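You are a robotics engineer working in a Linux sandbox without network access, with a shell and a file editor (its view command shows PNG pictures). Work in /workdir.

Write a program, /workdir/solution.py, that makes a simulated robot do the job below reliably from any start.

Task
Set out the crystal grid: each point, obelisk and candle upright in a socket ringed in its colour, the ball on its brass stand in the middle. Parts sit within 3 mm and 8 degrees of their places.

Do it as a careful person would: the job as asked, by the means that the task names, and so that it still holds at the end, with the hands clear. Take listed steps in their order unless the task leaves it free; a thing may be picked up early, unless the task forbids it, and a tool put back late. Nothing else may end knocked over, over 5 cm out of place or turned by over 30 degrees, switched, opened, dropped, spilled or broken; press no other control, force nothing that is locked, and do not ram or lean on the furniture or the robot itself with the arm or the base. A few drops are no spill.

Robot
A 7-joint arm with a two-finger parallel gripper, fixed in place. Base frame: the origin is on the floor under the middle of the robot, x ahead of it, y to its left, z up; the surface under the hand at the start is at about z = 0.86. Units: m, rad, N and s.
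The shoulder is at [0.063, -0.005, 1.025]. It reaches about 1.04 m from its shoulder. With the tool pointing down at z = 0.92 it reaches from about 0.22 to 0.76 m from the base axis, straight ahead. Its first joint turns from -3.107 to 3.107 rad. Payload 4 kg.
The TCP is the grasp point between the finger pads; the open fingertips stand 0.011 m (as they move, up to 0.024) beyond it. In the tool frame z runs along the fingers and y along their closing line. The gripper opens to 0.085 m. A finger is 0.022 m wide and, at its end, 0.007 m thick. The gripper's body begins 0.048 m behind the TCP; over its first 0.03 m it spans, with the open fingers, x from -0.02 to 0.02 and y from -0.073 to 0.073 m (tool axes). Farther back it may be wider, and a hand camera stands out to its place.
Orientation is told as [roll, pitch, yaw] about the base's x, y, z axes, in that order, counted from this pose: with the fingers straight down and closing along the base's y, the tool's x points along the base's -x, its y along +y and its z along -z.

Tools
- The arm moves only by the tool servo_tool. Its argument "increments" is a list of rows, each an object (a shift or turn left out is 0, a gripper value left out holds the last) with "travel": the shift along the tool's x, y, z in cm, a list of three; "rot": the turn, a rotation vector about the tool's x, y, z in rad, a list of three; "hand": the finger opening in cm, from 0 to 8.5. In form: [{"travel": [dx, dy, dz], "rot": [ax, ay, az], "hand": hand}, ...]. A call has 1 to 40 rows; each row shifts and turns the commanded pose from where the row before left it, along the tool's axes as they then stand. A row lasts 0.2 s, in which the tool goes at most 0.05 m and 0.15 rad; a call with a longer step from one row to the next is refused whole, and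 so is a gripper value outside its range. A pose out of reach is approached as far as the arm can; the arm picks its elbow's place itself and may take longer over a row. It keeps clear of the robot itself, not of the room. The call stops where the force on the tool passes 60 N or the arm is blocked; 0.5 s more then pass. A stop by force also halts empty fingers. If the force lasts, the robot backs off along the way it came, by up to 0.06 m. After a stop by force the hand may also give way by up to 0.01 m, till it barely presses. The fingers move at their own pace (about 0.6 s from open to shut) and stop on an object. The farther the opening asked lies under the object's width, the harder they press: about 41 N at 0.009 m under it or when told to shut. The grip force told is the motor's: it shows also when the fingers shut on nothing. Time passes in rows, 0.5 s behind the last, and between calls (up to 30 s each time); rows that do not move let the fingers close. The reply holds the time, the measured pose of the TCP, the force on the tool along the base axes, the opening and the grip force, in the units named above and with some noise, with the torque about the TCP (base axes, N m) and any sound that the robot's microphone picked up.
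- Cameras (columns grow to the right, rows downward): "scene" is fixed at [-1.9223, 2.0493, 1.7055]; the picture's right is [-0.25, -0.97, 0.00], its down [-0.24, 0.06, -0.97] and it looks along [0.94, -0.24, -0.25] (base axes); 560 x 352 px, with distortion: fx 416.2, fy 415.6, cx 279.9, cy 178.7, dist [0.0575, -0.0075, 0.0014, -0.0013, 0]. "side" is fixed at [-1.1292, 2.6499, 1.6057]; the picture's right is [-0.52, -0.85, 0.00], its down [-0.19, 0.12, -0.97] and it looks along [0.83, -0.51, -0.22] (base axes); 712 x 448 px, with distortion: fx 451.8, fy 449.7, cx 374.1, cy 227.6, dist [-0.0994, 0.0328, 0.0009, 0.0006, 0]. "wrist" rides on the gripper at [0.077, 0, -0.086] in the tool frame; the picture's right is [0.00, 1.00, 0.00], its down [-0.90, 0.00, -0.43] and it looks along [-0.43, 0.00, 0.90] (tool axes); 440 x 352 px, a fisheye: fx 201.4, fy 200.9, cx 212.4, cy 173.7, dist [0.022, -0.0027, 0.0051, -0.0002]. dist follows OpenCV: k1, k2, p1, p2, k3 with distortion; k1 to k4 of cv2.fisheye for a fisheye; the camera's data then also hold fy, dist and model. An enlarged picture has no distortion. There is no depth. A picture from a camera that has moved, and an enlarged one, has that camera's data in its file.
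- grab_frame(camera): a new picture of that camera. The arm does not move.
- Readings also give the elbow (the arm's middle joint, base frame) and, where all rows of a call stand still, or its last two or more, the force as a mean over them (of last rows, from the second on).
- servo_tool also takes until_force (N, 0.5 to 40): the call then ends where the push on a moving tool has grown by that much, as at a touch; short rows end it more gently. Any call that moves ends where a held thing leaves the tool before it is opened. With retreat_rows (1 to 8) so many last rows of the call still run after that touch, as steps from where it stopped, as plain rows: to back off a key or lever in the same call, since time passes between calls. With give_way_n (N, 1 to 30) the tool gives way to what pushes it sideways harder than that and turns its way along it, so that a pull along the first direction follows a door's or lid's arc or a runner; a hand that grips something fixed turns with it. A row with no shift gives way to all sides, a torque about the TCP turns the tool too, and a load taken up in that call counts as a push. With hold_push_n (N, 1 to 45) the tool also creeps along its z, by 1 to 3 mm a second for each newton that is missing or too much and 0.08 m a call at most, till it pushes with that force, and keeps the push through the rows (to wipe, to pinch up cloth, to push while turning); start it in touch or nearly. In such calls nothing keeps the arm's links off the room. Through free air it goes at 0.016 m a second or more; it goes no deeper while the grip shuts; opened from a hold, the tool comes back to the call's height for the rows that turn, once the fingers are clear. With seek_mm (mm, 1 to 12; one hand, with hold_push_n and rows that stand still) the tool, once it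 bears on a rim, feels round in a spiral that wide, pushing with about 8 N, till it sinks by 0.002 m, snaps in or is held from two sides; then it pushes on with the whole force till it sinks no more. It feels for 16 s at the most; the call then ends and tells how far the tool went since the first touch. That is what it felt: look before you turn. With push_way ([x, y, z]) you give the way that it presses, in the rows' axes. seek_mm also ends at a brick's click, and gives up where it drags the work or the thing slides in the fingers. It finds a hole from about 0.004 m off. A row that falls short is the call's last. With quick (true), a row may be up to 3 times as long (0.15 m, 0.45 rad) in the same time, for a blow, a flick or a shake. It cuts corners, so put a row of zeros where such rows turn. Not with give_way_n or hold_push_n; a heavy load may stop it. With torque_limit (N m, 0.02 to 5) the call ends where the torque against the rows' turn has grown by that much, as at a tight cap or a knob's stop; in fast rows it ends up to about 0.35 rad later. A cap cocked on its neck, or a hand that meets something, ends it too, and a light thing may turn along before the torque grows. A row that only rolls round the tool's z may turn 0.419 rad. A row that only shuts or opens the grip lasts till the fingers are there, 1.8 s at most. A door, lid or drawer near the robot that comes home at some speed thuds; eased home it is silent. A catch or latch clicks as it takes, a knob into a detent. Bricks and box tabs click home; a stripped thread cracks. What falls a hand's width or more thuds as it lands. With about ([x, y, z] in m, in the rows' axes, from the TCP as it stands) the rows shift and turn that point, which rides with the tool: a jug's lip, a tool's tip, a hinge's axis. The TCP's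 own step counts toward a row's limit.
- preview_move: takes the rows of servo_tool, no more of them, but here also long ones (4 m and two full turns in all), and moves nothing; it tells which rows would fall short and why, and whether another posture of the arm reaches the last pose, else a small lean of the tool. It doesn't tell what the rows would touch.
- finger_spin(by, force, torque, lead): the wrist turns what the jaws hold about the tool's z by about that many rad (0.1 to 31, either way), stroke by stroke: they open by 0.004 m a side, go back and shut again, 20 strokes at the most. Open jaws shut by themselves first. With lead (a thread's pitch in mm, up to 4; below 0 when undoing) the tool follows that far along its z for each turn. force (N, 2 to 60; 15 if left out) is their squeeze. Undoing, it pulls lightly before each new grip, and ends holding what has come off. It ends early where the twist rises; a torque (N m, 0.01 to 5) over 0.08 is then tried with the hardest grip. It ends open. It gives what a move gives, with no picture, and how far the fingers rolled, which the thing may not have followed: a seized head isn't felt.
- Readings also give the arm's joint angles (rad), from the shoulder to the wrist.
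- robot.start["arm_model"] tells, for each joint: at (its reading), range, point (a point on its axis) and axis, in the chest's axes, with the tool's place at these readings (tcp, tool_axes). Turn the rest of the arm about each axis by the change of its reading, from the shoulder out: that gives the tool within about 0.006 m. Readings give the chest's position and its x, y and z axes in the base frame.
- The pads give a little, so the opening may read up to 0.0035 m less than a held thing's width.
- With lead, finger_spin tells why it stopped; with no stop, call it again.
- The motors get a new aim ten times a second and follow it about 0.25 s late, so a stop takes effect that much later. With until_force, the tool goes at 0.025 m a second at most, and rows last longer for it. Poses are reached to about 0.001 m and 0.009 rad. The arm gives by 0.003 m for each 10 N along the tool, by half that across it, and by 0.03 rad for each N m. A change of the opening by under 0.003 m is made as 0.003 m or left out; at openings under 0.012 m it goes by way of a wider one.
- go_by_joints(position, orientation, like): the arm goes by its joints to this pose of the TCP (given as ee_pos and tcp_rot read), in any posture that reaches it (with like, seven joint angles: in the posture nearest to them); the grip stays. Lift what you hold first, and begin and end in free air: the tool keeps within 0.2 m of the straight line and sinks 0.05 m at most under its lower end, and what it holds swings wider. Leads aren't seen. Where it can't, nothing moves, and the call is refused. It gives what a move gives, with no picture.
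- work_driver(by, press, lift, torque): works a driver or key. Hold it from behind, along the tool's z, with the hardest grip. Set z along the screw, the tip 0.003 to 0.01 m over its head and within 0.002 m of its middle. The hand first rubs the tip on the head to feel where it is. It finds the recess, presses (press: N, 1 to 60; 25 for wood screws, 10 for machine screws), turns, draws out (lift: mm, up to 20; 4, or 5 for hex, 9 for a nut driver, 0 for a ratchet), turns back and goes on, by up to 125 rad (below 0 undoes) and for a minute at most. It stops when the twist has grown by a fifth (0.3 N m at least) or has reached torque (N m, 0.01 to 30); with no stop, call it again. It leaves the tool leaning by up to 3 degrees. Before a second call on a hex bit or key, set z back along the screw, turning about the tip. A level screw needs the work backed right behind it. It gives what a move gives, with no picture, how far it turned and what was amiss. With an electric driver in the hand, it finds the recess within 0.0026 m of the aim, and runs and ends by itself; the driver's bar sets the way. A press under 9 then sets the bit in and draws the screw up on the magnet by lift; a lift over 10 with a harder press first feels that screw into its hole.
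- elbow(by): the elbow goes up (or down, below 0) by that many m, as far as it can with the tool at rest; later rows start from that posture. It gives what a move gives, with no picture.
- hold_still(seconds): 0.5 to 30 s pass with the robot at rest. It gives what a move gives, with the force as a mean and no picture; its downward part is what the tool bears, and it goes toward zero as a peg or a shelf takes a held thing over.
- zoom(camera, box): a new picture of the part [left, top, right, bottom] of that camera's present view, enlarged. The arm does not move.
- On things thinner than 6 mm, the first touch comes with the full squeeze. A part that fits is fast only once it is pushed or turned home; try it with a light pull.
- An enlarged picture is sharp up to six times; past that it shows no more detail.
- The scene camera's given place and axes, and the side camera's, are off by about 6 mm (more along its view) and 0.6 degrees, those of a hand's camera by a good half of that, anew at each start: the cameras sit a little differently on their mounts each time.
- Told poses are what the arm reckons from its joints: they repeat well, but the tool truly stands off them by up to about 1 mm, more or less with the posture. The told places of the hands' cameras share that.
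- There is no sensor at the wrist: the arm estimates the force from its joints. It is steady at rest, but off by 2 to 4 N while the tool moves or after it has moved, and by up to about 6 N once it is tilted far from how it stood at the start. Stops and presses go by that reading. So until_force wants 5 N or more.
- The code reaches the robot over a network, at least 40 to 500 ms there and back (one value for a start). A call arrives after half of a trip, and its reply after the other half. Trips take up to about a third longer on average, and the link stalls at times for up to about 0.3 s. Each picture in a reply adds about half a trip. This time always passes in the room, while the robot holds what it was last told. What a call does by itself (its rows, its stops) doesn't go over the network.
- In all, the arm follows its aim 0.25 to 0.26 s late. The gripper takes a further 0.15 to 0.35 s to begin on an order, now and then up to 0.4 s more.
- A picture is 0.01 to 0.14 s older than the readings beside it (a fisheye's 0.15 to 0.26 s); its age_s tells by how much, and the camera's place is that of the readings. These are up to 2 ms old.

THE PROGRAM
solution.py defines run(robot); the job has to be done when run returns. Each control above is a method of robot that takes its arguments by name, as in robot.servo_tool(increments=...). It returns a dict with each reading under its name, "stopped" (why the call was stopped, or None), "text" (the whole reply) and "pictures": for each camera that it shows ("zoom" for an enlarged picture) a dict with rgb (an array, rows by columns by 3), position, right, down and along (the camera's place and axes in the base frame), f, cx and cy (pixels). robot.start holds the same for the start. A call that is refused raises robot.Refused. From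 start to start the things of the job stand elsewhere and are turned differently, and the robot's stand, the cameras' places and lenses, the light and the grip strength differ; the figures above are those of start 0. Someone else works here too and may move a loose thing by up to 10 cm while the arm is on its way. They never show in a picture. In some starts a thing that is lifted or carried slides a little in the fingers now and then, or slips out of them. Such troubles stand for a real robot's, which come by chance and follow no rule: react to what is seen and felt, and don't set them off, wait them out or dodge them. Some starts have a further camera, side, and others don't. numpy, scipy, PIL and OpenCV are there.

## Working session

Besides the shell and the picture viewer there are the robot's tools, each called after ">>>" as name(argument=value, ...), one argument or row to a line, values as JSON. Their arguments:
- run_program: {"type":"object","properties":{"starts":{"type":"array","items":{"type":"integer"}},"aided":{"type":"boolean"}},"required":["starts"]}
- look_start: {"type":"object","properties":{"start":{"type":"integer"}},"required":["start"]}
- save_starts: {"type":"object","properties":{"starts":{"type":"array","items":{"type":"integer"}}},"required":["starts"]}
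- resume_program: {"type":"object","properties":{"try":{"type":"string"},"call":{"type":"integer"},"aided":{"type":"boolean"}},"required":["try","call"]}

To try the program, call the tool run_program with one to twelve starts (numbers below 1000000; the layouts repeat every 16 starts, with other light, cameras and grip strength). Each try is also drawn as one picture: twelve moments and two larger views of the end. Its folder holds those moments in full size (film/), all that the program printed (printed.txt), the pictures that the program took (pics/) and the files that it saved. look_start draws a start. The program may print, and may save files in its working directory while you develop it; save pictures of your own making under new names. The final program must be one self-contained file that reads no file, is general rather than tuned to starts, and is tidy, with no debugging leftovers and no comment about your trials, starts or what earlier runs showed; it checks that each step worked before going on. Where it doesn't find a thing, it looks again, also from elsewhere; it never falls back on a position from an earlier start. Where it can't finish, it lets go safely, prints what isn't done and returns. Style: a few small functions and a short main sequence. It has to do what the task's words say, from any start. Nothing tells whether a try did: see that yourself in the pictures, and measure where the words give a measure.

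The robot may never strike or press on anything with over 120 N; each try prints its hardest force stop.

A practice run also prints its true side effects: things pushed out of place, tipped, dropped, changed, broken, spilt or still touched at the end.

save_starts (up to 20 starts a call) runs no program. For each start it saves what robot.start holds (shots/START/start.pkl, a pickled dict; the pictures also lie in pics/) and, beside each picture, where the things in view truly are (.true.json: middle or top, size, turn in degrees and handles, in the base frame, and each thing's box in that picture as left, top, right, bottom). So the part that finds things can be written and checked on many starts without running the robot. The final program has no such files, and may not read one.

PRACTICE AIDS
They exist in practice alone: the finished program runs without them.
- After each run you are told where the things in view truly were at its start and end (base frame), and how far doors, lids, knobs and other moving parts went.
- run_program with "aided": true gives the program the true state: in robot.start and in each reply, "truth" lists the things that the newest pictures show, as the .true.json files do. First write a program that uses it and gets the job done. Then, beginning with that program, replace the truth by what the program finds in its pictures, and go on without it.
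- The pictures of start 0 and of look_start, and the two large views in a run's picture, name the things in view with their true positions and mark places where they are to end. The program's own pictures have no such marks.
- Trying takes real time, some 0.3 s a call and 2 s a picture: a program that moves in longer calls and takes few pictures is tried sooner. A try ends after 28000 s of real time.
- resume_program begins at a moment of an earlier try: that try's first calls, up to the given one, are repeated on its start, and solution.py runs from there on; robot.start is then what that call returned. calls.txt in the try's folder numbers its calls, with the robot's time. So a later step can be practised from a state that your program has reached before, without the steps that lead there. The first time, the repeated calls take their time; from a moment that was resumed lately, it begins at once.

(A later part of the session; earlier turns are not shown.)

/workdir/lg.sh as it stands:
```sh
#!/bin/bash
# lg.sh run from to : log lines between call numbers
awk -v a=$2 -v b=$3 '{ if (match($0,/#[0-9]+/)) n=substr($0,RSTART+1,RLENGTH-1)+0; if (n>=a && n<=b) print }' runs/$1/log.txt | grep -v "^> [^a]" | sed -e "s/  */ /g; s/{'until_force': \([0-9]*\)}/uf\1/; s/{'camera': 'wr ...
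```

>>> run_program(
  starts=[87,103,20,21,24,25,26,27,28,29,30,31],
  aided=false,
)

```text
start 87: the program ran to its end; ended at 576 s after 322 calls; force stops 0; side effects: none; picture: runs/020_start87/film.png
truly, at the start (base frame, m): amethyst point middle [0.617, 0.347, 0.89], turned 87.0 degrees; rose quartz point middle [0.511, -0.048, 0.89], turned 96.0 degrees; citrine point middle [0.633, 0.415, 0.89], turned 166.0 degrees; aventurine point middle [0.635, -0.324, 0.89], turned -89.0 degrees; sodalite point middle [0.576, 0.452, 0.89], turned -8.0 degrees; jasper point middle [0.539, -0.252, 0.89], turned -71.0 degrees; agate obelisk middle [0.441, -0.096, 0.883], turned -93.0 degrees; spell candle middle [0.696, 0.332, 0.891], turned -63.0 degrees; agate obelisk middle [0.551, 0.383, 0.883], turned -176.0 degrees; spell candle middle [0.675, -0.091, 0.891], turned 165.0 degrees; agate obelisk middle [0.762, 0.28, 0.883], turned -56.0 degrees; spell candle middle [0.58, -0.166, 0.891], turned 47.0 degrees; ball stand middle [0.556, -0.072, 0.874], turned -82.0 degrees; crystal ball middle [0.632, -0.225, 0.878], turned 53.0 degrees; cork ring middle [0.537, -0.143, 0.864], turned -93.0 degrees; stand block middle [0.614, -0.08, 0.867], turned -83.0 degrees
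truly, at the end (base frame, m): amethyst point middle [0.644, 0.106, 0.9], turned 57.0 degrees; rose quartz point middle [0.622, 0.153, 0.9], turned 116.0 degrees; citrine point middle [0.569, 0.155, 0.9], turned 177.0 degrees; aventurine point middle [0.541, 0.112, 0.9], turned -63.0 degrees; sodalite point middle [0.563, 0.065, 0.9], turned -63.0 degrees; jasper point middle [0.616, 0.062, 0.9], turned -4.0 degrees; agate obelisk middle [0.65, 0.196, 0.893], turned -34.0 degrees; spell candle middle [0.535, 0.022, 0.901], turned -52.0 degrees; agate obelisk middle [0.488, 0.115, 0.893], turned 176.0 degrees; spell candle middle [0.547, 0.202, 0.901], turned 102.0 degrees; agate obelisk middle [0.639, 0.016, 0.893], turned -153.0 degrees; spell candle middle [0.697, 0.103, 0.901], turned 59.0 degrees; ball stand middle [0.592, 0.109, 0.887], turned 78.0 degrees; crystal ball middle [0.592, 0.109, 0.918], turned 94.0 degrees; grid board middle [0.592, 0.109, 0.87], turned -93.0 degrees; stand block middle [0.614, -0.08, 0.867], turned -83.0 degrees
truly, parts that move: cauldron handle turns from 0 (shut) to 207 (open) degrees: -0 at the start, -0 to -0 on the way, -0 at the end
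The crystal grid is set out.

start 103: the simulator could not run this start; take another

start 20: the program ran to its end; ended at 906 s after 412 calls; force stops 0; side effects: none; picture: runs/020_start20/film.png
truly, at the start (base frame, m): amethyst point middle [0.494, 0.382, 0.89], turned 180.0 degrees; rose quartz point middle [0.667, -0.221, 0.89], turned -16.0 degrees; citrine point middle [0.55, 0.382, 0.89], turned 175.0 degrees; aventurine point middle [0.599, -0.232, 0.89], turned -96.0 degrees; sodalite point middle [0.533, 0.455, 0.89], turned -125.0 degrees; jasper point middle [0.556, -0.037, 0.89], turned 47.0 degrees; agate obelisk middle [0.498, -0.041, 0.883], turned -6.0 degrees; spell candle middle [0.597, 0.431, 0.891], turned -178.0 degrees; agate obelisk middle [0.741, 0.31, 0.883], turned 54.0 degrees; spell candle middle [0.798, 0.082, 0.891], turned 112.0 degrees; agate obelisk middle [0.647, 0.385, 0.883], turned 128.0 degrees; spell candle middle [0.492, -0.14, 0.891], turned 17.0 degrees; ball stand middle [0.56, -0.118, 0.876], turned 170.0 degrees; crystal ball middle [0.647, -0.124, 0.878], turned -149.0 degrees; cork ring middle [0.56, -0.097, 0.864], turned -85.0 degrees; stand block middle [0.633, -0.02, 0.867], turned -85.0 degrees
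truly, at the end (base frame, m): amethyst point middle [0.628, 0.165, 0.9], turned -174.0 degrees; rose quartz point middle [0.597, 0.208, 0.9], turned -55.0 degrees; citrine point middle [0.547, 0.204, 0.9], turned -174.0 degrees; aventurine point middle [0.525, 0.156, 0.9], turned -54.0 degrees; sodalite point middle [0.554, 0.114, 0.9], turned -174.0 degrees; jasper point middle [0.606, 0.119, 0.9], turned 65.0 degrees; agate obelisk middle [0.637, 0.076, 0.893], turned 126.0 degrees; spell candle middle [0.533, 0.066, 0.901], turned -174.0 degrees; agate obelisk middle [0.472, 0.151, 0.893], turned 5.0 degrees; spell candle middle [0.517, 0.246, 0.901], turned -167.0 degrees; agate obelisk middle [0.62, 0.256, 0.893], turned 155.0 degrees; spell candle middle [0.68, 0.17, 0.901], turned 37.0 degrees; ball stand middle [0.577, 0.161, 0.887], turned -65.0 degrees; crystal ball middle [0.577, 0.161, 0.918], turned -83.0 degrees; grid board middle [0.576, 0.161, 0.87], turned -85.0 degrees; stand block middle [0.633, -0.02, 0.867], turned -85.0 degrees
truly, parts that move: cauldron handle turns from 0 (shut) to 207 (open) degrees: -0 at the start, -0 to -0 on the way, -0 at the end
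aventurine point: stopped in row 4: the held thing left the tool; the commanded pose is now the measured one
obelisk: stopped in row 11: the held thing left the tool; the commanded pose is now the measured one
obelisk: it slipped out of the fingers
obelisk: stopped in row 3: the held thing left the tool; the commanded pose is now the measured one
The crystal grid is set out.

start 21: the program ran to its end; ended at 656 s after 310 calls; force stops 0; side effects: none; picture: runs/020_start21/film.png
truly, at the start (base frame, m): amethyst point middle [0.639, 0.385, 0.89], turned -13.0 degrees; rose quartz point middle [0.682, -0.054, 0.89], turned 15.0 degrees; citrine point middle [0.61, 0.436, 0.89], turned 99.0 degrees; aventurine point middle [0.523, 0.001, 0.89], turned -135.0 degrees; sodalite point middle [0.663, 0.432, 0.89], turned -113.0 degrees; jasper point middle [0.501, -0.066, 0.89], turned 115.0 degrees; agate obelisk middle [0.591, -0.112, 0.883], turned 103.0 degrees; spell candle middle [0.535, 0.587, 0.891], turned -155.0 degrees; agate obelisk middle [0.513, 0.406, 0.883], turned -112.0 degrees; spell candle middle [0.608, -0.158, 0.891], turned -180.0 degrees; agate obelisk middle [0.569, 0.474, 0.883], turned 77.0 degrees; spell candle middle [0.608, -0.215, 0.891], turned 7.0 degrees; ball stand middle [0.584, 0.014, 0.876], turned -160.0 degrees; crystal ball middle [0.671, -0.212, 0.878], turned -134.0 degrees; cork ring middle [0.581, -0.051, 0.864], turned -89.0 degrees
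truly, at the end (base frame, m): amethyst point middle [0.67, 0.206, 0.9], turned -59.0 degrees; rose quartz point middle [0.644, 0.25, 0.9], turned 60.0 degrees; citrine point middle [0.592, 0.25, 0.9], turned 120.0 degrees; aventurine point middle [0.566, 0.205, 0.9], turned -120.0 degrees; sodalite point middle [0.593, 0.16, 0.9], turned -59.0 degrees; jasper point middle [0.644, 0.16, 0.9], turned -179.0 degrees; agate obelisk middle [0.671, 0.115, 0.893], turned 121.0 degrees; spell candle middle [0.722, 0.206, 0.901], turned 156.0 degrees; agate obelisk middle [0.669, 0.296, 0.893], turned -119.0 degrees; spell candle middle [0.567, 0.115, 0.901], turned -90.0 degrees; agate obelisk middle [0.515, 0.203, 0.893], turned 1.0 degrees; spell candle middle [0.565, 0.295, 0.901], turned -126.0 degrees; ball stand middle [0.618, 0.205, 0.887], turned -129.0 degrees; crystal ball middle [0.618, 0.205, 0.918], turned -105.0 degrees; grid board middle [0.618, 0.205, 0.87], turned -89.0 degrees; stand block middle [0.66, 0.02, 0.867], turned -89.0 degrees
truly, parts that move: cauldron handle turns from 0 (shut) to 207 (open) degrees: -0 at the start, -0 to -0 on the way, -0 at the end
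The crystal grid is set out.

start 24: the program ran to its end; ended at 552 s after 313 calls; force stops 0; side effects: none; picture: runs/020_start24/film.png
truly, at the start (base frame, m): amethyst point middle [0.637, 0.303, 0.89], turned 26.0 degrees; rose quartz point middle [0.755, -0.041, 0.89], turned 141.0 degrees; citrine point middle [0.706, 0.368, 0.89], turned 43.0 degrees; aventurine point middle [0.658, -0.209, 0.89], turned 144.0 degrees; sodalite point middle [0.687, 0.217, 0.89], turned -6.0 degrees; jasper point middle [0.468, -0.21, 0.89], turned 112.0 degrees; agate obelisk middle [0.604, -0.329, 0.883], turned 3.0 degrees; spell candle middle [0.576, 0.27, 0.891], turned 63.0 degrees; agate obelisk middle [0.528, 0.213, 0.883], turned -9.0 degrees; spell candle middle [0.472, -0.158, 0.891], turned 23.0 degrees; agate obelisk middle [0.623, 0.224, 0.883], turned -48.0 degrees; spell candle middle [0.532, -0.128, 0.891], turned 136.0 degrees; ball stand middle [0.591, -0.203, 0.876], turned -51.0 degrees; crystal ball middle [0.546, -0.342, 0.878], turned -47.0 degrees; grid board middle [0.583, 0.042, 0.87], turned -89.0 degrees; stand block middle [0.625, -0.143, 0.867], turned -89.0 degrees
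truly, at the end (base frame, m): amethyst point middle [0.634, 0.043, 0.9], turned 1.0 degrees; rose quartz point middle [0.607, 0.087, 0.9], turned -179.0 degrees; citrine point middle [0.555, 0.086, 0.9], turned 61.0 degrees; aventurine point middle [0.53, 0.041, 0.9], turned -179.0 degrees; sodalite point middle [0.556, -0.003, 0.9], turned -59.0 degrees; jasper point middle [0.609, -0.003, 0.9], turned -119.0 degrees; agate obelisk middle [0.634, 0.133, 0.893], turned 61.0 degrees; spell candle middle [0.686, 0.043, 0.901], turned 34.0 degrees; agate obelisk middle [0.479, 0.041, 0.893], turned -89.0 degrees; spell candle middle [0.532, -0.05, 0.901], turned 98.0 degrees; agate obelisk middle [0.636, -0.048, 0.893], turned -59.0 degrees; spell candle middle [0.53, 0.132, 0.901], turned 91.0 degrees; crystal ball middle [0.582, 0.041, 0.918], turned 29.0 degrees; grid board middle [0.583, 0.042, 0.87], turned -89.0 degrees; stand block middle [0.625, -0.143, 0.867], turned -89.0 degrees; black salt jar lid middle [0.775, -0.126, 0.942], turned -101.0 degrees
truly, parts that move: cauldron handle turns from 0 (shut) to 207 (open) degrees: -0 at the start, -0 to -0 on the way, -0 at the end
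The crystal grid is set out.

start 25: the program ran to its end; ended at 570 s after 312 calls; force stops 0; side effects: none; picture: runs/020_start25/film.png
truly, at the start (base frame, m): amethyst point middle [0.514, 0.348, 0.89], turned -166.0 degrees; rose quartz point middle [0.547, -0.359, 0.89], turned 157.0 degrees; citrine point middle [0.514, 0.244, 0.89], turned 106.0 degrees; aventurine point middle [0.536, -0.248, 0.89], turned 165.0 degrees; sodalite point middle [0.612, 0.313, 0.89], turned -53.0 degrees; jasper point middle [0.445, -0.32, 0.89], turned -130.0 degrees; agate obelisk middle [0.792, -0.035, 0.883], turned -24.0 degrees; spell candle middle [0.67, 0.356, 0.891], turned 159.0 degrees; agate obelisk middle [0.6, 0.226, 0.883], turned 102.0 degrees; spell candle middle [0.576, -0.292, 0.891], turned 69.0 degrees; agate obelisk middle [0.692, 0.281, 0.883], turned -88.0 degrees; spell candle middle [0.582, -0.212, 0.891], turned 172.0 degrees; ball stand middle [0.454, -0.163, 0.876], turned 137.0 degrees; crystal ball middle [0.486, -0.249, 0.878], turned 10.0 degrees; grid board middle [0.592, 0.064, 0.87], turned -93.0 degrees
truly, at the end (base frame, m): amethyst point middle [0.645, 0.061, 0.9], turned 177.0 degrees; rose quartz point middle [0.621, 0.108, 0.9], turned 57.0 degrees; citrine point middle [0.569, 0.11, 0.9], turned 117.0 degrees; aventurine point middle [0.541, 0.067, 0.9], turned 177.0 degrees; sodalite point middle [0.565, 0.02, 0.9], turned -123.0 degrees; jasper point middle [0.617, 0.017, 0.9], turned 177.0 degrees; agate obelisk middle [0.648, 0.152, 0.893], turned 58.0 degrees; spell candle middle [0.697, 0.059, 0.901], turned 127.0 degrees; agate obelisk middle [0.641, -0.029, 0.893], turned 27.0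 degrees; spell candle middle [0.536, -0.024, 0.901], turned 126.0 degrees; agate obelisk middle [0.489, 0.069, 0.893], turned -92.0 degrees; spell candle middle [0.544, 0.156, 0.901], turned 170.0 degrees; ball stand middle [0.593, 0.063, 0.887], turned 179.0 degrees; crystal ball middle [0.593, 0.063, 0.918], turned 36.0 degrees; grid board middle [0.592, 0.064, 0.87], turned -93.0 degrees; stand block middle [0.624, -0.123, 0.867], turned -93.0 degrees
truly, parts that move: cauldron handle turns from 0 (shut) to 207 (open) degrees: -0 at the start, -0 to -0 on the way, -0 at the end
The crystal grid is set out.

start 26: the simulator could not run this start; take another

start 27: the program ran to its end; ended at 587 s after 318 calls; force stops 0; side effects: none; picture: runs/020_start27/film.png
truly, at the start (base frame, m): amethyst point middle [0.642, 0.406, 0.89], turned 0.0 degrees; rose quartz point middle [0.666, -0.214, 0.89], turned -136.0 degrees; citrine point middle [0.604, 0.36, 0.89], turned -80.0 degrees; aventurine point middle [0.682, -0.287, 0.89], turned 90.0 degrees; sodalite point middle [0.492, 0.33, 0.89], turned 122.0 degrees; jasper point middle [0.588, -0.34, 0.89], turned -169.0 degrees; agate obelisk middle [0.526, -0.336, 0.883], turned 129.0 degrees; spell candle middle [0.566, 0.308, 0.891], turned 38.0 degrees; agate obelisk middle [0.706, 0.304, 0.883], turned 19.0 degrees; spell candle middle [0.567, -0.111, 0.891], turned 24.0 degrees; agate obelisk middle [0.491, 0.387, 0.883], turned 12.0 degrees; spell candle middle [0.737, -0.106, 0.891], turned 178.0 degrees; ball stand middle [0.504, -0.12, 0.876], turned -103.0 degrees; crystal ball middle [0.542, -0.24, 0.878], turned -140.0 degrees; cork ring middle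 [0.602, -0.179, 0.864], turned -85.0 degrees
truly, at the end (base frame, m): amethyst point middle [0.671, 0.082, 0.9], turned 5.0 degrees; rose quartz point middle [0.641, 0.125, 0.9], turned -115.0 degrees; citrine point middle [0.59, 0.121, 0.9], turned -115.0 degrees; aventurine point middle [0.568, 0.073, 0.9], turned 125.0 degrees; sodalite point middle [0.598, 0.032, 0.9], turned 5.0 degrees; jasper point middle [0.65, 0.035, 0.9], turned 125.0 degrees; agate obelisk middle [0.516, 0.07, 0.893], turned -175.0 degrees; spell candle middle [0.56, 0.163, 0.901], turned -31.0 degrees; agate obelisk middle [0.665, 0.172, 0.893], turned 65.0 degrees; spell candle middle [0.575, -0.016, 0.901], turned 88.0 degrees; agate obelisk middle [0.679, -0.007, 0.893], turned -55.0 degrees; spell candle middle [0.723, 0.087, 0.901], turned -177.0 degrees; ball stand middle [0.62, 0.078, 0.887], turned -53.0 degrees; crystal ball middle [0.62, 0.078, 0.918], turned -76.0 degrees; grid board middle [0.62, 0.078, 0.87], turned -85.0 degrees; stand block middle [0.675, -0.103, 0.867], turned -85.0 degrees
truly, parts that move: cauldron handle turns from 0 (shut) to 207 (open) degrees: -0 at the start, -0 to -0 on the way, -0 at the end
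The crystal grid is set out.

start 28: the program ran to its end; ended at 631 s after 310 calls; force stops 0; side effects: none; picture: runs/020_start28/film.png
truly, at the start (base frame, m): amethyst point middle [0.658, -0.207, 0.89], turned 142.0 degrees; rose quartz point middle [0.227, -0.648, 0.89], turned -105.0 degrees; citrine point middle [0.59, -0.412, 0.89], turned -73.0 degrees; aventurine point middle [0.217, -0.487, 0.89], turned 59.0 degrees; sodalite point middle [0.527, -0.15, 0.89], turned -20.0 degrees; jasper point middle [0.175, -0.621, 0.89], turned 124.0 degrees; agate obelisk middle [0.213, -0.433, 0.883], turned 149.0 degrees; spell candle middle [0.618, -0.097, 0.891], turned -86.0 degrees; agate obelisk middle [0.481, -0.229, 0.883], turned -9.0 degrees; spell candle middle [0.197, -0.573, 0.891], turned -132.0 degrees; agate obelisk middle [0.446, -0.133, 0.883], turned -156.0 degrees; spell candle middle [0.01, -0.565, 0.891], turned -45.0 degrees; ball stand middle [0.264, -0.6, 0.876], turned 175.0 degrees; crystal ball middle [0.077, -0.531, 0.878], turned 4.0 degrees; cork ring middle [0.164, -0.519, 0.864], turned -133.0 degrees; grid board middle [0.368, -0.36, 0.87], turned -133.0 degrees
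truly, at the end (base frame, m): amethyst point middle [0.405, -0.396, 0.9], turned 137.0 degrees; rose quartz point middle [0.418, -0.346, 0.9], turned -163.0 degrees; citrine point middle [0.38, -0.31, 0.9], turned -103.0 degrees; aventurine point middle [0.33, -0.325, 0.9], turned 137.0 degrees; sodalite point middle [0.318, -0.376, 0.9], turned -103.0 degrees; jasper point middle [0.356, -0.412, 0.9], turned -163.0 degrees; agate obelisk middle [0.292, -0.29, 0.893], turned 137.0 degrees; spell candle middle [0.268, -0.391, 0.901], turned -54.0 degrees; agate obelisk middle [0.344, -0.462, 0.893], turned -103.0 degrees; spell candle middle [0.444, -0.432, 0.901], turned -71.0 degrees; agate obelisk middle [0.468, -0.331, 0.893], turned -163.0 degrees; spell candle middle [0.392, -0.259, 0.901], turned -87.0 degrees; ball stand middle [0.368, -0.361, 0.887], turned -168.0 degrees; crystal ball middle [0.368, -0.361, 0.918], turned -9.0 degrees; grid board middle [0.368, -0.361, 0.87], turned -133.0 degrees; black salt jar lid middle [0.39, -0.614, 0.942], turned -145.0 degrees
truly, parts that move: cauldron handle turns from 0 (shut) to 207 (open) degrees: -0 at the start, -0 to -0 on the way, -0 at the end
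The crystal grid is set out.

start 29: the program ran to its end; ended at 675 s after 392 calls; force stops 0; side effects: none; picture: runs/020_start29/film.png
truly, at the start (base frame, m): amethyst point middle [0.547, 0.207, 0.89], turned 145.0 degrees; rose quartz point middle [0.564, -0.344, 0.89], turned 10.0 degrees; citrine point middle [0.483, 0.375, 0.89], turned 141.0 degrees; aventurine point middle [0.436, -0.383, 0.89], turned 34.0 degrees; sodalite point middle [0.493, 0.18, 0.89], turned 66.0 degrees; jasper point middle [0.755, -0.051, 0.89], turned 139.0 degrees; agate obelisk middle [0.466, -0.243, 0.883], turned 177.0 degrees; spell candle middle [0.712, 0.235, 0.891], turned 146.0 degrees; agate obelisk middle [0.567, 0.304, 0.883], turned 101.0 degrees; spell candle middle [0.465, -0.296, 0.891], turned 2.0 degrees; agate obelisk middle [0.537, 0.259, 0.883], turned -115.0 degrees; spell candle middle [0.525, -0.202, 0.891], turned 67.0 degrees; ball stand middle [0.474, -0.202, 0.876], turned -12.0 degrees; crystal ball middle [0.583, -0.26, 0.878], turned -160.0 degrees; grid board middle [0.581, -0.01, 0.87], turned -93.0 degrees; stand block middle [0.612, -0.197, 0.867], turned -93.0 degrees
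truly, at the end (base frame, m): amethyst point middle [0.634, -0.012, 0.9], turned 117.0 degrees; rose quartz point middle [0.61, 0.033, 0.9], turned -3.0 degrees; citrine point middle [0.558, 0.036, 0.9], turned 117.0 degrees; aventurine point middle [0.529, -0.007, 0.9], turned -3.0 degrees; sodalite point middle [0.553, -0.054, 0.9], turned -3.0 degrees; jasper point middle [0.606, -0.056, 0.9], turned 177.0 degrees; agate obelisk middle [0.629, -0.103, 0.893], turned -153.0 degrees; spell candle middle [0.525, -0.097, 0.901], turned 173.0 degrees; agate obelisk middle [0.478, -0.005, 0.893], turned 87.0 degrees; spell candle middle [0.686, -0.015, 0.901], turned 116.0 degrees; agate obelisk middle [0.638, 0.078, 0.893], turned -123.0 degrees; spell candle middle [0.534, 0.082, 0.901], turned 35.0 degrees; ball stand middle [0.582, -0.01, 0.887], turned -15.0 degrees; crystal ball middle [0.582, -0.01, 0.918], turned 163.0 degrees; grid board middle [0.581, -0.01, 0.87], turned -93.0 degrees; stand block middle [0.612, -0.197, 0.867], turned -93.0 degrees
truly, parts that move: cauldron handle turns from 0 (shut) to 207 (open) degrees: -0 at the start, -0 to -0 on the way, -0 at the end
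amethyst point: stopped in row 9: the held thing left the tool; the commanded pose is now the measured one
rose quartz point: stopped in row 4: the held thing left the tool; the commanded pose is now the measured one
sodalite point: stopped in row 4: the held thing left the tool; the commanded pose is now the measured one
The crystal grid is set out.

start 30: the program ran to its end; ended at 589 s after 314 calls; force stops 0; side effects: none; picture: runs/020_start30/film.png
truly, at the start (base frame, m): amethyst point middle [0.511, 0.514, 0.89], turned 5.0 degrees; rose quartz point middle [0.546, 0.037, 0.89], turned -173.0 degrees; citrine point middle [0.466, 0.545, 0.89], turned -43.0 degrees; aventurine point middle [0.595, -0.012, 0.89], turned -21.0 degrees; sodalite point middle [0.454, 0.477, 0.89], turned 34.0 degrees; jasper point middle [0.589, -0.126, 0.89], turned 5.0 degrees; agate obelisk middle [0.483, -0.167, 0.883], turned -166.0 degrees; spell candle middle [0.453, 0.431, 0.891], turned -50.0 degrees; agate obelisk middle [0.41, 0.4, 0.883], turned 17.0 degrees; spell candle middle [0.763, 0.171, 0.891], turned 166.0 degrees; agate obelisk middle [0.624, 0.571, 0.883], turned -65.0 degrees; spell candle middle [0.456, 0.028, 0.891], turned -34.0 degrees; ball stand middle [0.552, -0.07, 0.876], turned -6.0 degrees; crystal ball middle [0.641, -0.121, 0.878], turned 10.0 degrees; cork ring middle [0.542, -0.016, 0.864], turned -82.0 degrees
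truly, at the end (base frame, m): amethyst point middle [0.6, 0.249, 0.9], turned -52.0 degrees; rose quartz point middle [0.568, 0.291, 0.9], turned 128.0 degrees; citrine point middle [0.517, 0.283, 0.9], turned -52.0 degrees; aventurine point middle [0.497, 0.235, 0.9], turned 7.0 degrees; sodalite point middle [0.529, 0.195, 0.9], turned -53.0 degrees; jasper point middle [0.58, 0.201, 0.9], turned 7.0 degrees; agate obelisk middle [0.612, 0.159, 0.893], turned 37.0 degrees; spell candle middle [0.508, 0.146, 0.901], turned -44.0 degrees; agate obelisk middle [0.445, 0.229, 0.893], turned 8.0 degrees; spell candle middle [0.485, 0.324, 0.901], turned -112.0 degrees; agate obelisk middle [0.588, 0.339, 0.893], turned -22.0 degrees; spell candle middle [0.652, 0.256, 0.901], turned -27.0 degrees; crystal ball middle [0.548, 0.242, 0.918], turned 92.0 degrees; grid board middle [0.548, 0.242, 0.87], turned -82.0 degrees; stand block middle [0.612, 0.064, 0.867], turned -82.0 degrees; cork ring middle [0.542, -0.016, 0.864], turned -82.0 degrees
truly, parts that move: cauldron handle turns from 0 (shut) to 207 (open) degrees: -0 at the start, -0 to -0 on the way, -0 at the end
The crystal grid is set out.

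start 31: the program ran to its end; ended at 535 s after 310 calls; force stops 0; side effects: none; picture: runs/020_start31/film.png
truly, at the start (base frame, m): amethyst point middle [0.538, 0.219, 0.89], turned 180.0 degrees; rose quartz point middle [0.731, -0.206, 0.89], turned -158.0 degrees; citrine point middle [0.668, 0.285, 0.89], turned 96.0 degrees; aventurine point middle [0.546, -0.131, 0.89], turned 29.0 degrees; sodalite point middle [0.676, 0.36, 0.89], turned -71.0 degrees; jasper point middle [0.674, -0.238, 0.89], turned 49.0 degrees; agate obelisk middle [0.503, -0.19, 0.883], turned -110.0 degrees; spell candle middle [0.575, 0.386, 0.891], turned 159.0 degrees; spell candle middle [0.598, -0.36, 0.891], turned -7.0 degrees; agate obelisk middle [0.673, 0.216, 0.883], turned -44.0 degrees; spell candle middle [0.52, -0.241, 0.891], turned -128.0 degrees; ball stand middle [0.569, -0.266, 0.876], turned 72.0 degrees; crystal ball middle [0.654, -0.318, 0.878], turned -117.0 degrees; cork ring middle [0.6, -0.206, 0.864], turned -92.0 degrees
truly, at the end (base frame, m): amethyst point middle [0.703, 0.045, 0.9], turned 178.0 degrees; rose quartz point middle [0.679, 0.091, 0.9], turned 177.0 degrees; citrine point middle [0.627, 0.093, 0.9], turned 118.0 degrees; aventurine point middle [0.599, 0.049, 0.9], turned 57.0 degrees; sodalite point middle [0.623, 0.003, 0.9], turned -122.0 degrees; jasper point middle [0.675, 0.001, 0.9], turned 117.0 degrees; agate obelisk middle [0.706, 0.135, 0.893], turned -32.0 degrees; spell candle middle [0.596, -0.041, 0.901], turned 141.0 degrees; agate obelisk middle [0.547, 0.051, 0.893], turned 178.0 degrees; spell candle middle [0.602, 0.139, 0.901], turned -130.0 degrees; agate obelisk middle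 [0.7, -0.045, 0.893], turned -153.0 degrees; spell candle middle [0.755, 0.043, 0.901], turned -101.0 degrees; ball stand middle [0.651, 0.047, 0.887], turned 144.0 degrees; crystal ball middle [0.651, 0.047, 0.918], turned -61.0 degrees; grid board middle [0.651, 0.047, 0.87], turned -92.0 degrees; stand block middle [0.683, -0.139, 0.867], turned -92.0 degrees
truly, parts that move: cauldron handle turns from 0 (shut) to 207 (open) degrees: -0 at the start, -0 to -0 on the way, -0 at the end
The crystal grid is set out.
```

```bash
cd /workdir && python sm.py 020; for r in runs/020_*; do echo -n "$r "; grep -o " g [0-9.]*" $r/log.txt | awk '$2>5{s+=$2;n++} END{print s/n}'; done
```

```text
020_start103 {'sight': 0.59}
020_start20 {'sight': 0.37, 'close': 0.71, 'board': 0.84, 'hold': 0.73, 'seat1': 0.69, 'seat3': 0.43}
     #127 aven insert stopped in row 4: the held thing left the tool; the commanded pose is now
     #138 sight 0.5 aven [ 604. -272. 869.] 0.71 TILT 90
     #251 obel insert stopped in row 11: the held thing left the tool; the commanded pose is no
     #261 sight 0.5 obel [658. 90. 889.] 0.59 TILT 92
     #292 obel insert it slipped out of the fingers 
     #293 obel search stopped in row 3: the held thing left the tool; the commanded pose is now
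     #304 sight 0.36 obel [638. 76. 890.] 0.37
     #331 candle dfoot [-0.69 -0.19 2.68] drot [0.05 0.21 0.01] fit 0.67 0.76 SLID
020_start21 {'sight': 0.62, 'close': 0.68, 'board': 0.69, 'hold': 0.65, 'seat1': 0.69, 'seat3': 0.46}
     #161 point dfoot [ 1.36 -0.4 1.58] drot [-0.14 -0.54 -0.02] fit 0.73 0.73 SLID
020_start24 {'sight': 0.59, 'close': 0.76, 'board': 0.82, 'hold': 0.68, 'seat1': 0.68, 'seat3': 0.37}
     #286 stan seek [-0.0018, -0.0015, 0.0001]
020_start25 {'sight': 0.59, 'close': 0.83, 'board': 0.81, 'hold': 0.64, 'seat1': 0.67, 'seat3': 0.37}
020_start26 {'sight': 0.52}
020_start27 {'sight': 0.61, 'close': 0.7, 'board': 0.83, 'hold': 0.67, 'seat1': 0.7, 'seat3': 0.39}
020_start28 {'sight': 0.63, 'close': 0.81, 'board': 0.83, 'hold': 0.71, 'seat1': 0.72, 'seat3': 0.42}
020_start29 {'sight': 0.58, 'close': 0.74, 'board': 0.83, 'hold': 0.71, 'seat1': 0.67, 'seat3': 0.42}
     #80 amet insert stopped in row 9: the held thing left the tool; the commanded pose is now
     #90 sight 0.5 amet [620. 43. 904.] 0.59
     #114 rose insert stopped in row 4: the held thing left the tool; the commanded pose is now
     #125 sight 0.5 rose [ 566. -337. 884.] 0.60
     #181 soda insert stopped in row 4: the held thing left the tool; the commanded pose is now
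     #192 sight 0.5 soda [454. 181. 869.] 0.71 TILT 90
020_start30 {'sight': 0.61, 'close': 0.81, 'board': 0.64, 'hold': 0.72, 'seat1': 0.69, 'seat3': 0.39}
020_start31 {'sight': 0.58, 'close': 0.76, 'board': 0.83, 'hold': 0.51, 'seat1': 0.65, 'seat3': 0.38}
     #228 candle dfoot [-0.68 -0.03 3.41] drot [0.3 0.92 0. ] fit 0.62 0.70 SLID
     #233 cand seek [0.0003, -0.0006, -0.0088]
     #297 ball dfoot [-7.51 0.2 -8.27] drot [ 0.02 -0. -0.01] fit 0.20 0.51 SLID
020_start87 {'sight': 0.61, 'close': 0.79, 'board': 0.75, 'hold': 0.7, 'seat1': 0.72, 'seat3': 0.42}
runs/020_start103 runs/020_start20 34.442
runs/020_start21 37.7922
runs/020_start24 27.7406
runs/020_start25 39.7755
runs/020_start26 runs/020_start27 37.7939
runs/020_start28 25.7808
runs/020_start29 24.5783
runs/020_start30 37.7796
runs/020_start31 38.8347
runs/020_start87 27.8048awk: cmd. line:1: (FILENAME=- FNR=34) fatal: division by zero attempted
awk: cmd. line:1: (FILENAME=- FNR=32) fatal: division by zero attempted
```

View /workdir/runs/020_start20/film.png

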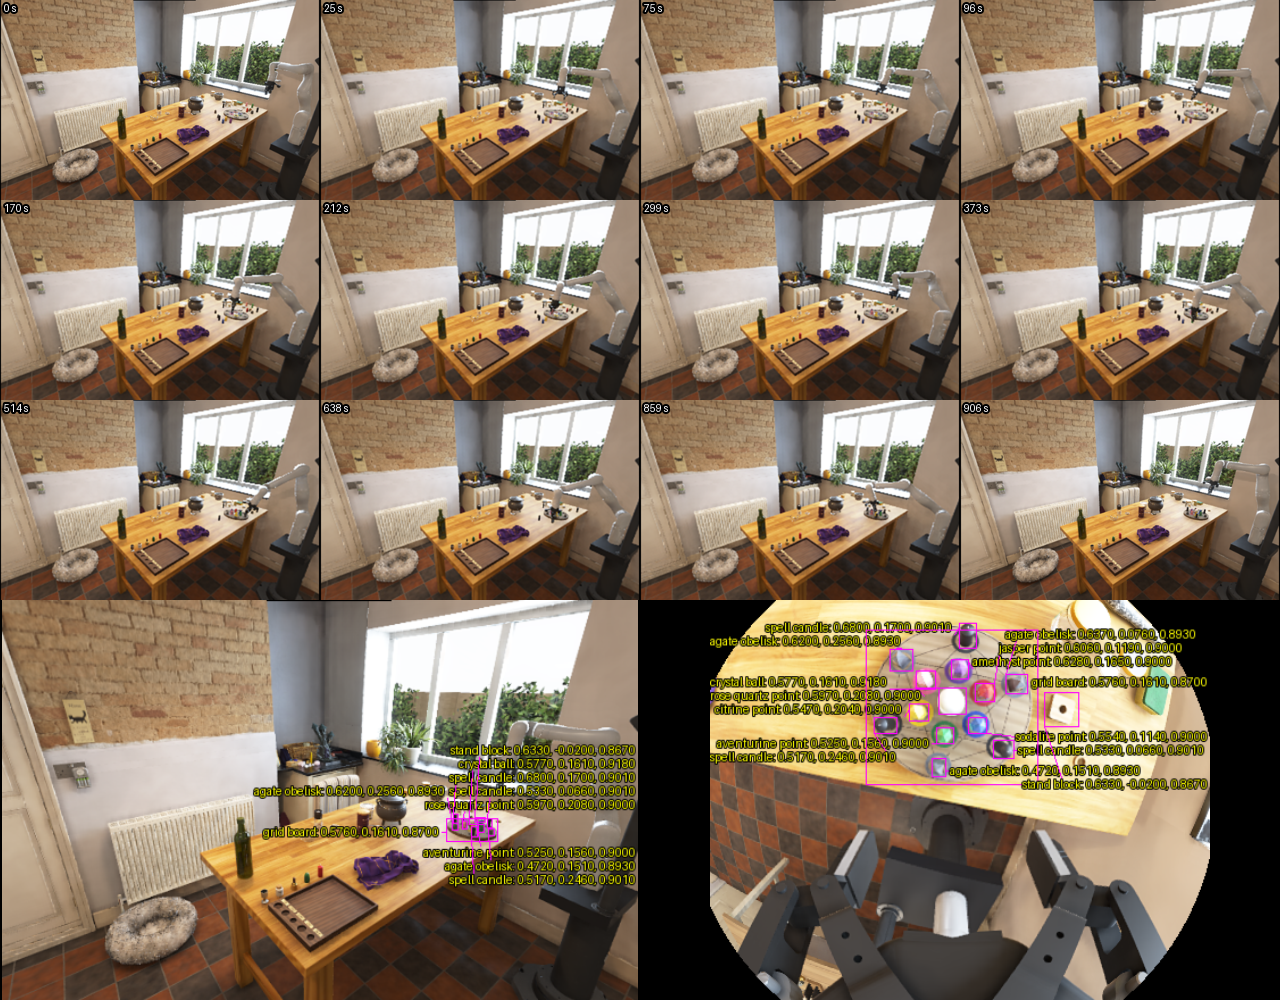

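```bash
cd /workdir && for s in 103 26; do ls -la runs/020_start$s; tail -n 12 runs/020_start$s/log.txt | cut -c1-250; cat runs/020_start$s/printed.txt; done; free -m; ./lg.sh 020_start20 286 312; ./lg.sh 020_start31 292 305
```

```text
total 104
drwxr-xr-x  4 agent agent  4096 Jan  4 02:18 .
drwxr-xr-x 67 agent agent  4096 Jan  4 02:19 ..
drwxr-xr-x  2 agent agent  4096 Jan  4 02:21 .link
-rw-r--r--  1 agent agent  6713 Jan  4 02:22 log.txt
drwxr-xr-x  2 agent agent  4096 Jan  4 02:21 pics
-rw-r--r--  1 agent agent     0 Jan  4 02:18 printed.txt
-rw-r--r--  1 agent agent 80229 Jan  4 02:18 solution.py
  #62 t96 servo n6 8.5  p [ 715.2  385.3 1052.3] err [-0.36  0.6  -0.5 ] F [ 0.9 -2.9 -0.6] open 85.1 g 0.1 q1 0.51 
  #63 zoom {'camera': 'wrist', 'box': [114, 15, 314, 215]}
  #64 t98 servo n6 8.5  p [ 597.6  361.7 1057.7] err [-0.49 -0.11  0.64] F [ 1.2 -0.3 -0.1] open 85.1 g 0.1 q1 0.52 
  #65 zoom {'camera': 'wrist', 'box': [114, 16, 314, 216]}
  #66 t100 servo n6 8.5  p [ 479.4  339.4 1062.2] err [-0.6   0.32  0.1 ] F [ 1.2 -1.1 -0.3] open 85.1 g 0.0 q1 0.55 
  #67 zoom {'camera': 'wrist', 'box': [114, 15, 314, 215]}
  #68 t102 servo n6 8.5  p [ 452.9  458.5 1058.6] err [-0.76  0.08 -0.4 ] F [ 0.5 -1.3  1.5] open 85.1 g 0.1 q1 0.73 
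  #69 zoom {'camera': 'wrist', 'box': [113, 15, 313, 215]}
  #70 t104 servo n6 8.5  p [ 571.3  480.3 1055.4] err [-0.87 -0.75  0.53] F [-0.7 -0.4 -1.3] open 85.1 g 0.0 q1 0.68 
  #71 zoom {'camera': 'wrist', 'box': [114, 14, 314, 214]}
> find_parts
  sight 0.5 amet [616. 347. 886.] 0.69; rose [510. -48. 886.] 0.59; citr [633. 414. 886.] 0.61; aven [ 635. -324.  886.] 0.66; soda [576. 452. 886.] 0.71; jasp [ 538. -252.  886.] 0.67; obel [551. 383. 880.] 0.69; obel [441. -96. 880.] 0.69; obel [76
total 104
drwxr-xr-x  4 agent agent  4096 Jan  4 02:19 .
drwxr-xr-x 67 agent agent  4096 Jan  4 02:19 ..
drwxr-xr-x  2 agent agent  4096 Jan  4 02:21 .link
-rw-r--r--  1 agent agent  6326 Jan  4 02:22 log.txt
drwxr-xr-x  2 agent agent  4096 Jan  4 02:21 pics
-rw-r--r--  1 agent agent     0 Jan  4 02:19 printed.txt
-rw-r--r--  1 agent agent 80229 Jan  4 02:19 solution.py
  #59 zoom {'camera': 'wrist', 'box': [112, 10, 312, 210]}
  #60 t90 servo n6 8.5  p [ 427.9  306.  1066.6] err [-1.06 -0.42  1.48] F [ 2.4 -1.1 -0.2] open 85.3 g 0.0 q1 0.74 
  #61 zoom {'camera': 'wrist', 'box': [112, 9, 312, 209]}
  #62 t92 servo n6 8.5  p [ 407.5  426.  1062.3] err [-1.36 -0.9   0.92] F [2.  0.3 0.4] open 85.3 g 0.0 q1 0.87 
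  #63 zoom {'camera': 'wrist', 'box': [112, 9, 312, 209]}
  #64 t94 servo n6 8.5  p [ 528.5  442.4 1057.8] err [-0.39 -0.44  0.73] F [ 1.8 -1.3 -1.9] open 85.3 g 0.1 q1 0.76 
  #65 zoom {'camera': 'wrist', 'box': [112, 9, 312, 209]}
  #66 t96 servo n6 8.5  p [ 647.1  458.1 1053.5] err [-1.04 -0.79  0.36] F [0.1 0.6 0.3] open 85.3 g 0.0 q1 0.67 
  #67 zoom {'camera': 'wrist', 'box': [112, 9, 312, 209]}
> find_parts
  sight 0.5 amet [631. 416. 886.] 0.70; rose [ 769. -121.  886.] 0.56; citr [659. 282. 886.] 0.52; aven [ 650. -283.  886.] 0.61; soda [606. 322. 886.] 0.75; jasp [ 614. -336.  886.] 0.59; obel [564. 394. 880.] 0.71; obel [504. 319. 880.] 0.70; obel 
< find_parts 14.8s 
               total        used        free      shared  buff/cache   available
Mem:            3984         368        3328          13         513        3616
Swap:              0           0           0
 #286 t632 servo n3 3.8 p [486.3 359.7 985.4] err [-0.38 -0.64 -0.03] F [-0.4 0.4 0.8] open 38.1 g 0.1 q1 0.65 
 #287 t636 servo n5 uf10 p [486.6 360.3 897.8] err [-0.08 -0.04 -0.86] F [-1.1 0.7 -0.5] open 38.1 g 0.0 q1 0.65 
 #288 t638 servo n1 0 p [486.5 360.3 897.9] err [-0.18 -0.04 -0.76] F [-1. 0.9 0. ] open 18.7 g 34.9 q1 0.65 
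< pick_up 0.0s 
 #289 t640 servo n6 p [ 486.9 360. 1003.7] err [ 0.22 -0.34 0.78] F [-0.1 -0.6 -1.6] open 18.7 g 35.1 q1 0.65 
 #290 t645 servo n21 p [ 638. 77. 1000.5] err [ 0.56 -0.21 -2.4 ] F [-1.2 2.2 -1.6] open 18.7 g 34.8 q1 0.27 
 #291 zoom box [113, 127, 313, 327]}
 board d[-0.52 -0.94 -0.53] yaw -0.03 fit 0.92
 #292 t650 servo n4 uf10 p [638.2 75.7 939.5] err [ 1.33 -0.54 9.46] F [-1. -0.4 6.7] open 0.0 g 25.5 q1 0.27 row 4: FORCE
! TROUBLE insert it slipped out of the fingers 
! TROUBLE advance it slipped out of the fingers 
< free_hand 0.0s 
> advance:obelisk
 #293 t651 servo n3 p [637.3 75.9 976.5] err [ -0.9 0.2 -12.18] F [ 0.2 0.3 -1.1] open 0.0 g 27.4 q1 0.27 row 3: the held thing left the tool
 TEXT row 3: the held thing left the tool; the commanded pose is now the measured one
! TROUBLE search row 3: the held thing left the tool; the commanded pose is now the measured one 
! TROUBLE advance row 3: the held thing left the tool; the commanded pose is now the measured one 
< free_hand 0.0s 
> advance:obelisk
 #294 t652 servo n1 p [636.6 75.3 988.5] err [-0.7 -0.6 -0.15] F [-0.1 0.7 -1. ] open 0.0 g 27.7 q1 0.27 
 #295 t656 servo n14 8.5 p [ 512. 76.5 1064.1] err [-0.1 -0.18 -0.69] F [ 0.8 1.7 -0.2] open 84.7 g 0.0 q1 0.21 
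 #296 zoom box [114, 14, 314, 214]}
 #297 t658 servo n3 8.5 p [ 544.6 12.2 1062.9] err [-0.61 0.16 -0.4 ] F [-0.4 0.3 -0.2] open 84.7 g 0.0 q1 0.11 
 #298 zoom box [113, 14, 313, 214]}
 #299 t660 servo n3 8.5 p [ 614.5 24.4 1059.4] err [ 0.18 -0.05 -0.29] F [-0.5 0.7 -0.7] open 84.7 g 0.1 q1 0.12 
 #300 zoom box [113, 14, 313, 214]}
 #301 t662 servo n3 8.5 p [ 623.5 96.4 1058.2] err [-0.42 0.2 -0.65] F [-1.5 0.1 -0.8] open 84.7 g 0.0 q1 0.21 
 #302 zoom box [113, 13, 313, 213]}
 #303 t664 servo n3 8.5 p [ 560.6 129. 1061.7] err [0.1 0.46 0.07] F [-0.1 0.7 0.5] open 84.7 g 0.0 q1 0.28 
 #304 zoom box [113, 14, 313, 214]}
 sight 0.5 obelisk MISSING 0.35
 sight 0.5 obelisk MISSING 0.35
 sight 0.36 obel [638. 76. 890.] 0.37
< find_parts 25.8s 
< search 26.0s 
< choose_move 0.0s cost 0.37 w 20 tilt 0/0 q[ 0.13 0.75 0. 1.18 0. 1.2 -1.08] goalq[ 0.13 0.76 0. 1.18 -0. 1.2 -1.08] goalz 1.0
 #305 t694 servo n15 5.0 p [636.7 75.4 999.6] err [-0.43 -0.35 -0.39] F [ 0.1 0. -0.4] open 50.0 g 0.1 q1 0.27 
 #306 zoom box [177, 123, 249, 195]}
< close_look 0.1s obelisk merit 0.80 
< choose_move 0.0s cost 0.38 w 20 tilt 0/0 q[ 0.13 0.75 0. 1.18 0. 1.2 -1.08] goalq[ 0.13 0.76 0. 1.18 -0. 1.2 -1.08] goalz 1.0
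 #307 t696 servo n3 3.8 p [637.6 76.1 985.3] err [-0.08 0.43 -0.22] F [-0.8 0.2 -0.3] open 38.1 g 0.0 q1 0.27 
 #308 t700 servo n4 uf10 p [637.5 75.4 909.9] err [-0.18 -0.27 -0.09] F [ 0.6 1. -0.3] open 38.1 g 0.1 q1 0.27 
 #309 t701 servo n1 0 p [637.5 75.5 909.7] err [-0.18 -0.17 -0.29] F [ 0. 1.2 -0.5] open 18.4 g 35.4 q1 0.27 
< pick_up 0.0s 
 #310 t703 servo n5 p [ 637.6 75.6 1003.6] err [-0.08 -0.07 0.21] F [-0.1 -0.3 -1.5] open 18.4 g 35.1 q1 0.27 
 #311 t704 servo n3 p [ 636.7 76.5 1003.2] err [-0.28 0.42 -0.16] F [-0.2 -0.1 -0.8] open 18.4 g 35.1 q1 0.27 
 #312 zoom box [113, 127, 313, 327]}
 board d[-0.13 0.03 0.03] yaw 0.01 fit 0.91
 #292 t508 servo n1 0 p [ 652.7 -317. 892.5] err [ 1.14 -0.59 1.91] F [-0.5 -1.2 0.2] open 35.6 g 38.6 q1 -0.47 
< pick_up 0.0s 
 #293 t509 servo n6 p [ 652.7 -316.4 998.2] err [1.14 0.01 0.7 ] F [-0.6 -0.3 -1.2] open 35.6 g 38.7 q1 -0.47 
 #294 t518 servo n40 p [649.9 46.5 997.4] err [ 0.47 0.02 -0.1 ] F [ 0.7 -2.2 0.1] open 35.6 g 38.7 q1 -0.10 
 #295 zoom box [113, 77, 313, 277]}
 board d[-0.18 0.35 0.56] yaw 0.51 fit 0.83
 #296 t521 servo n3 uf10 p [649.6 46.1 943.5] err [ 0.34 -0.72 -1.42] F [-0.5 0.2 1.2] open 35.6 g 39.4 q1 -0.10 
 #297 zoom box [158, 164, 270, 276]}
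< measure_hold 0.1s ball dfoot [-7.51 0.2 -8.27] drot [ 0.02 -0. -0.01] fit 0.20 0.51 SLID
 board d[ 0.35 -0.34 0.14] yaw -0.50 fit 0.93
 #298 t522 servo n1 uf13 p [657.9 50.4 931.1] err [ 0.55 -0.36 -1.13] F [-0.3 -0.9 1.1] open 35.6 g 38.1 q1 -0.09 
 #299 t523 servo n1 uf13 p [657.4 50.9 928.8] err [ 0.56 -0.41 -0.43] F [-0.8 0. 0.3] open 35.6 g 39.4 q1 -0.08 
 #300 t525 servo n7 uf7 p [657.2 50.4 922. ] err [ 0.43 -0.97 2.77] F [-0.4 -1.6 5.4] open 35.6 g 38.8 q1 -0.09 
< lower_into 0.0s ball True foot [-0.09 -0.53 -4.22]
 #301 t527 servo n1 4.760000000000001 p [657.1 50.4 922. ] err [ 0.33 -0.97 2.77] F [ 0.7 -1.9 0.5] open 47.6 g 0.0 q1 -0.09 
 #302 t528 servo n4 p [656.7 50.8 988.3] err [-0.07 -0.57 0.52] F [-1.6 -0.2 -1.7] open 47.6 g 0.1 q1 -0.08 
 #303 zoom box [158, 144, 270, 256]}
 board d[-0.09 0.42 0.04] yaw 0.02 fit 0.92
< is_seated 0.0s ball True n1 0.77 [ 0.41 -0.04 0. ] 0.0
< insert 0.4s 
< advance 0.7s 
 #304 t530 servo n6 8.5 p [ 626.7 42.1 1049.4] err [ 0.24 -0.9 -0. ] F [0.4 0.1 1.5] open 85.2 g 0.1 q1 -0.01 
 #305 zoom box [113, 18, 313, 218]}
```

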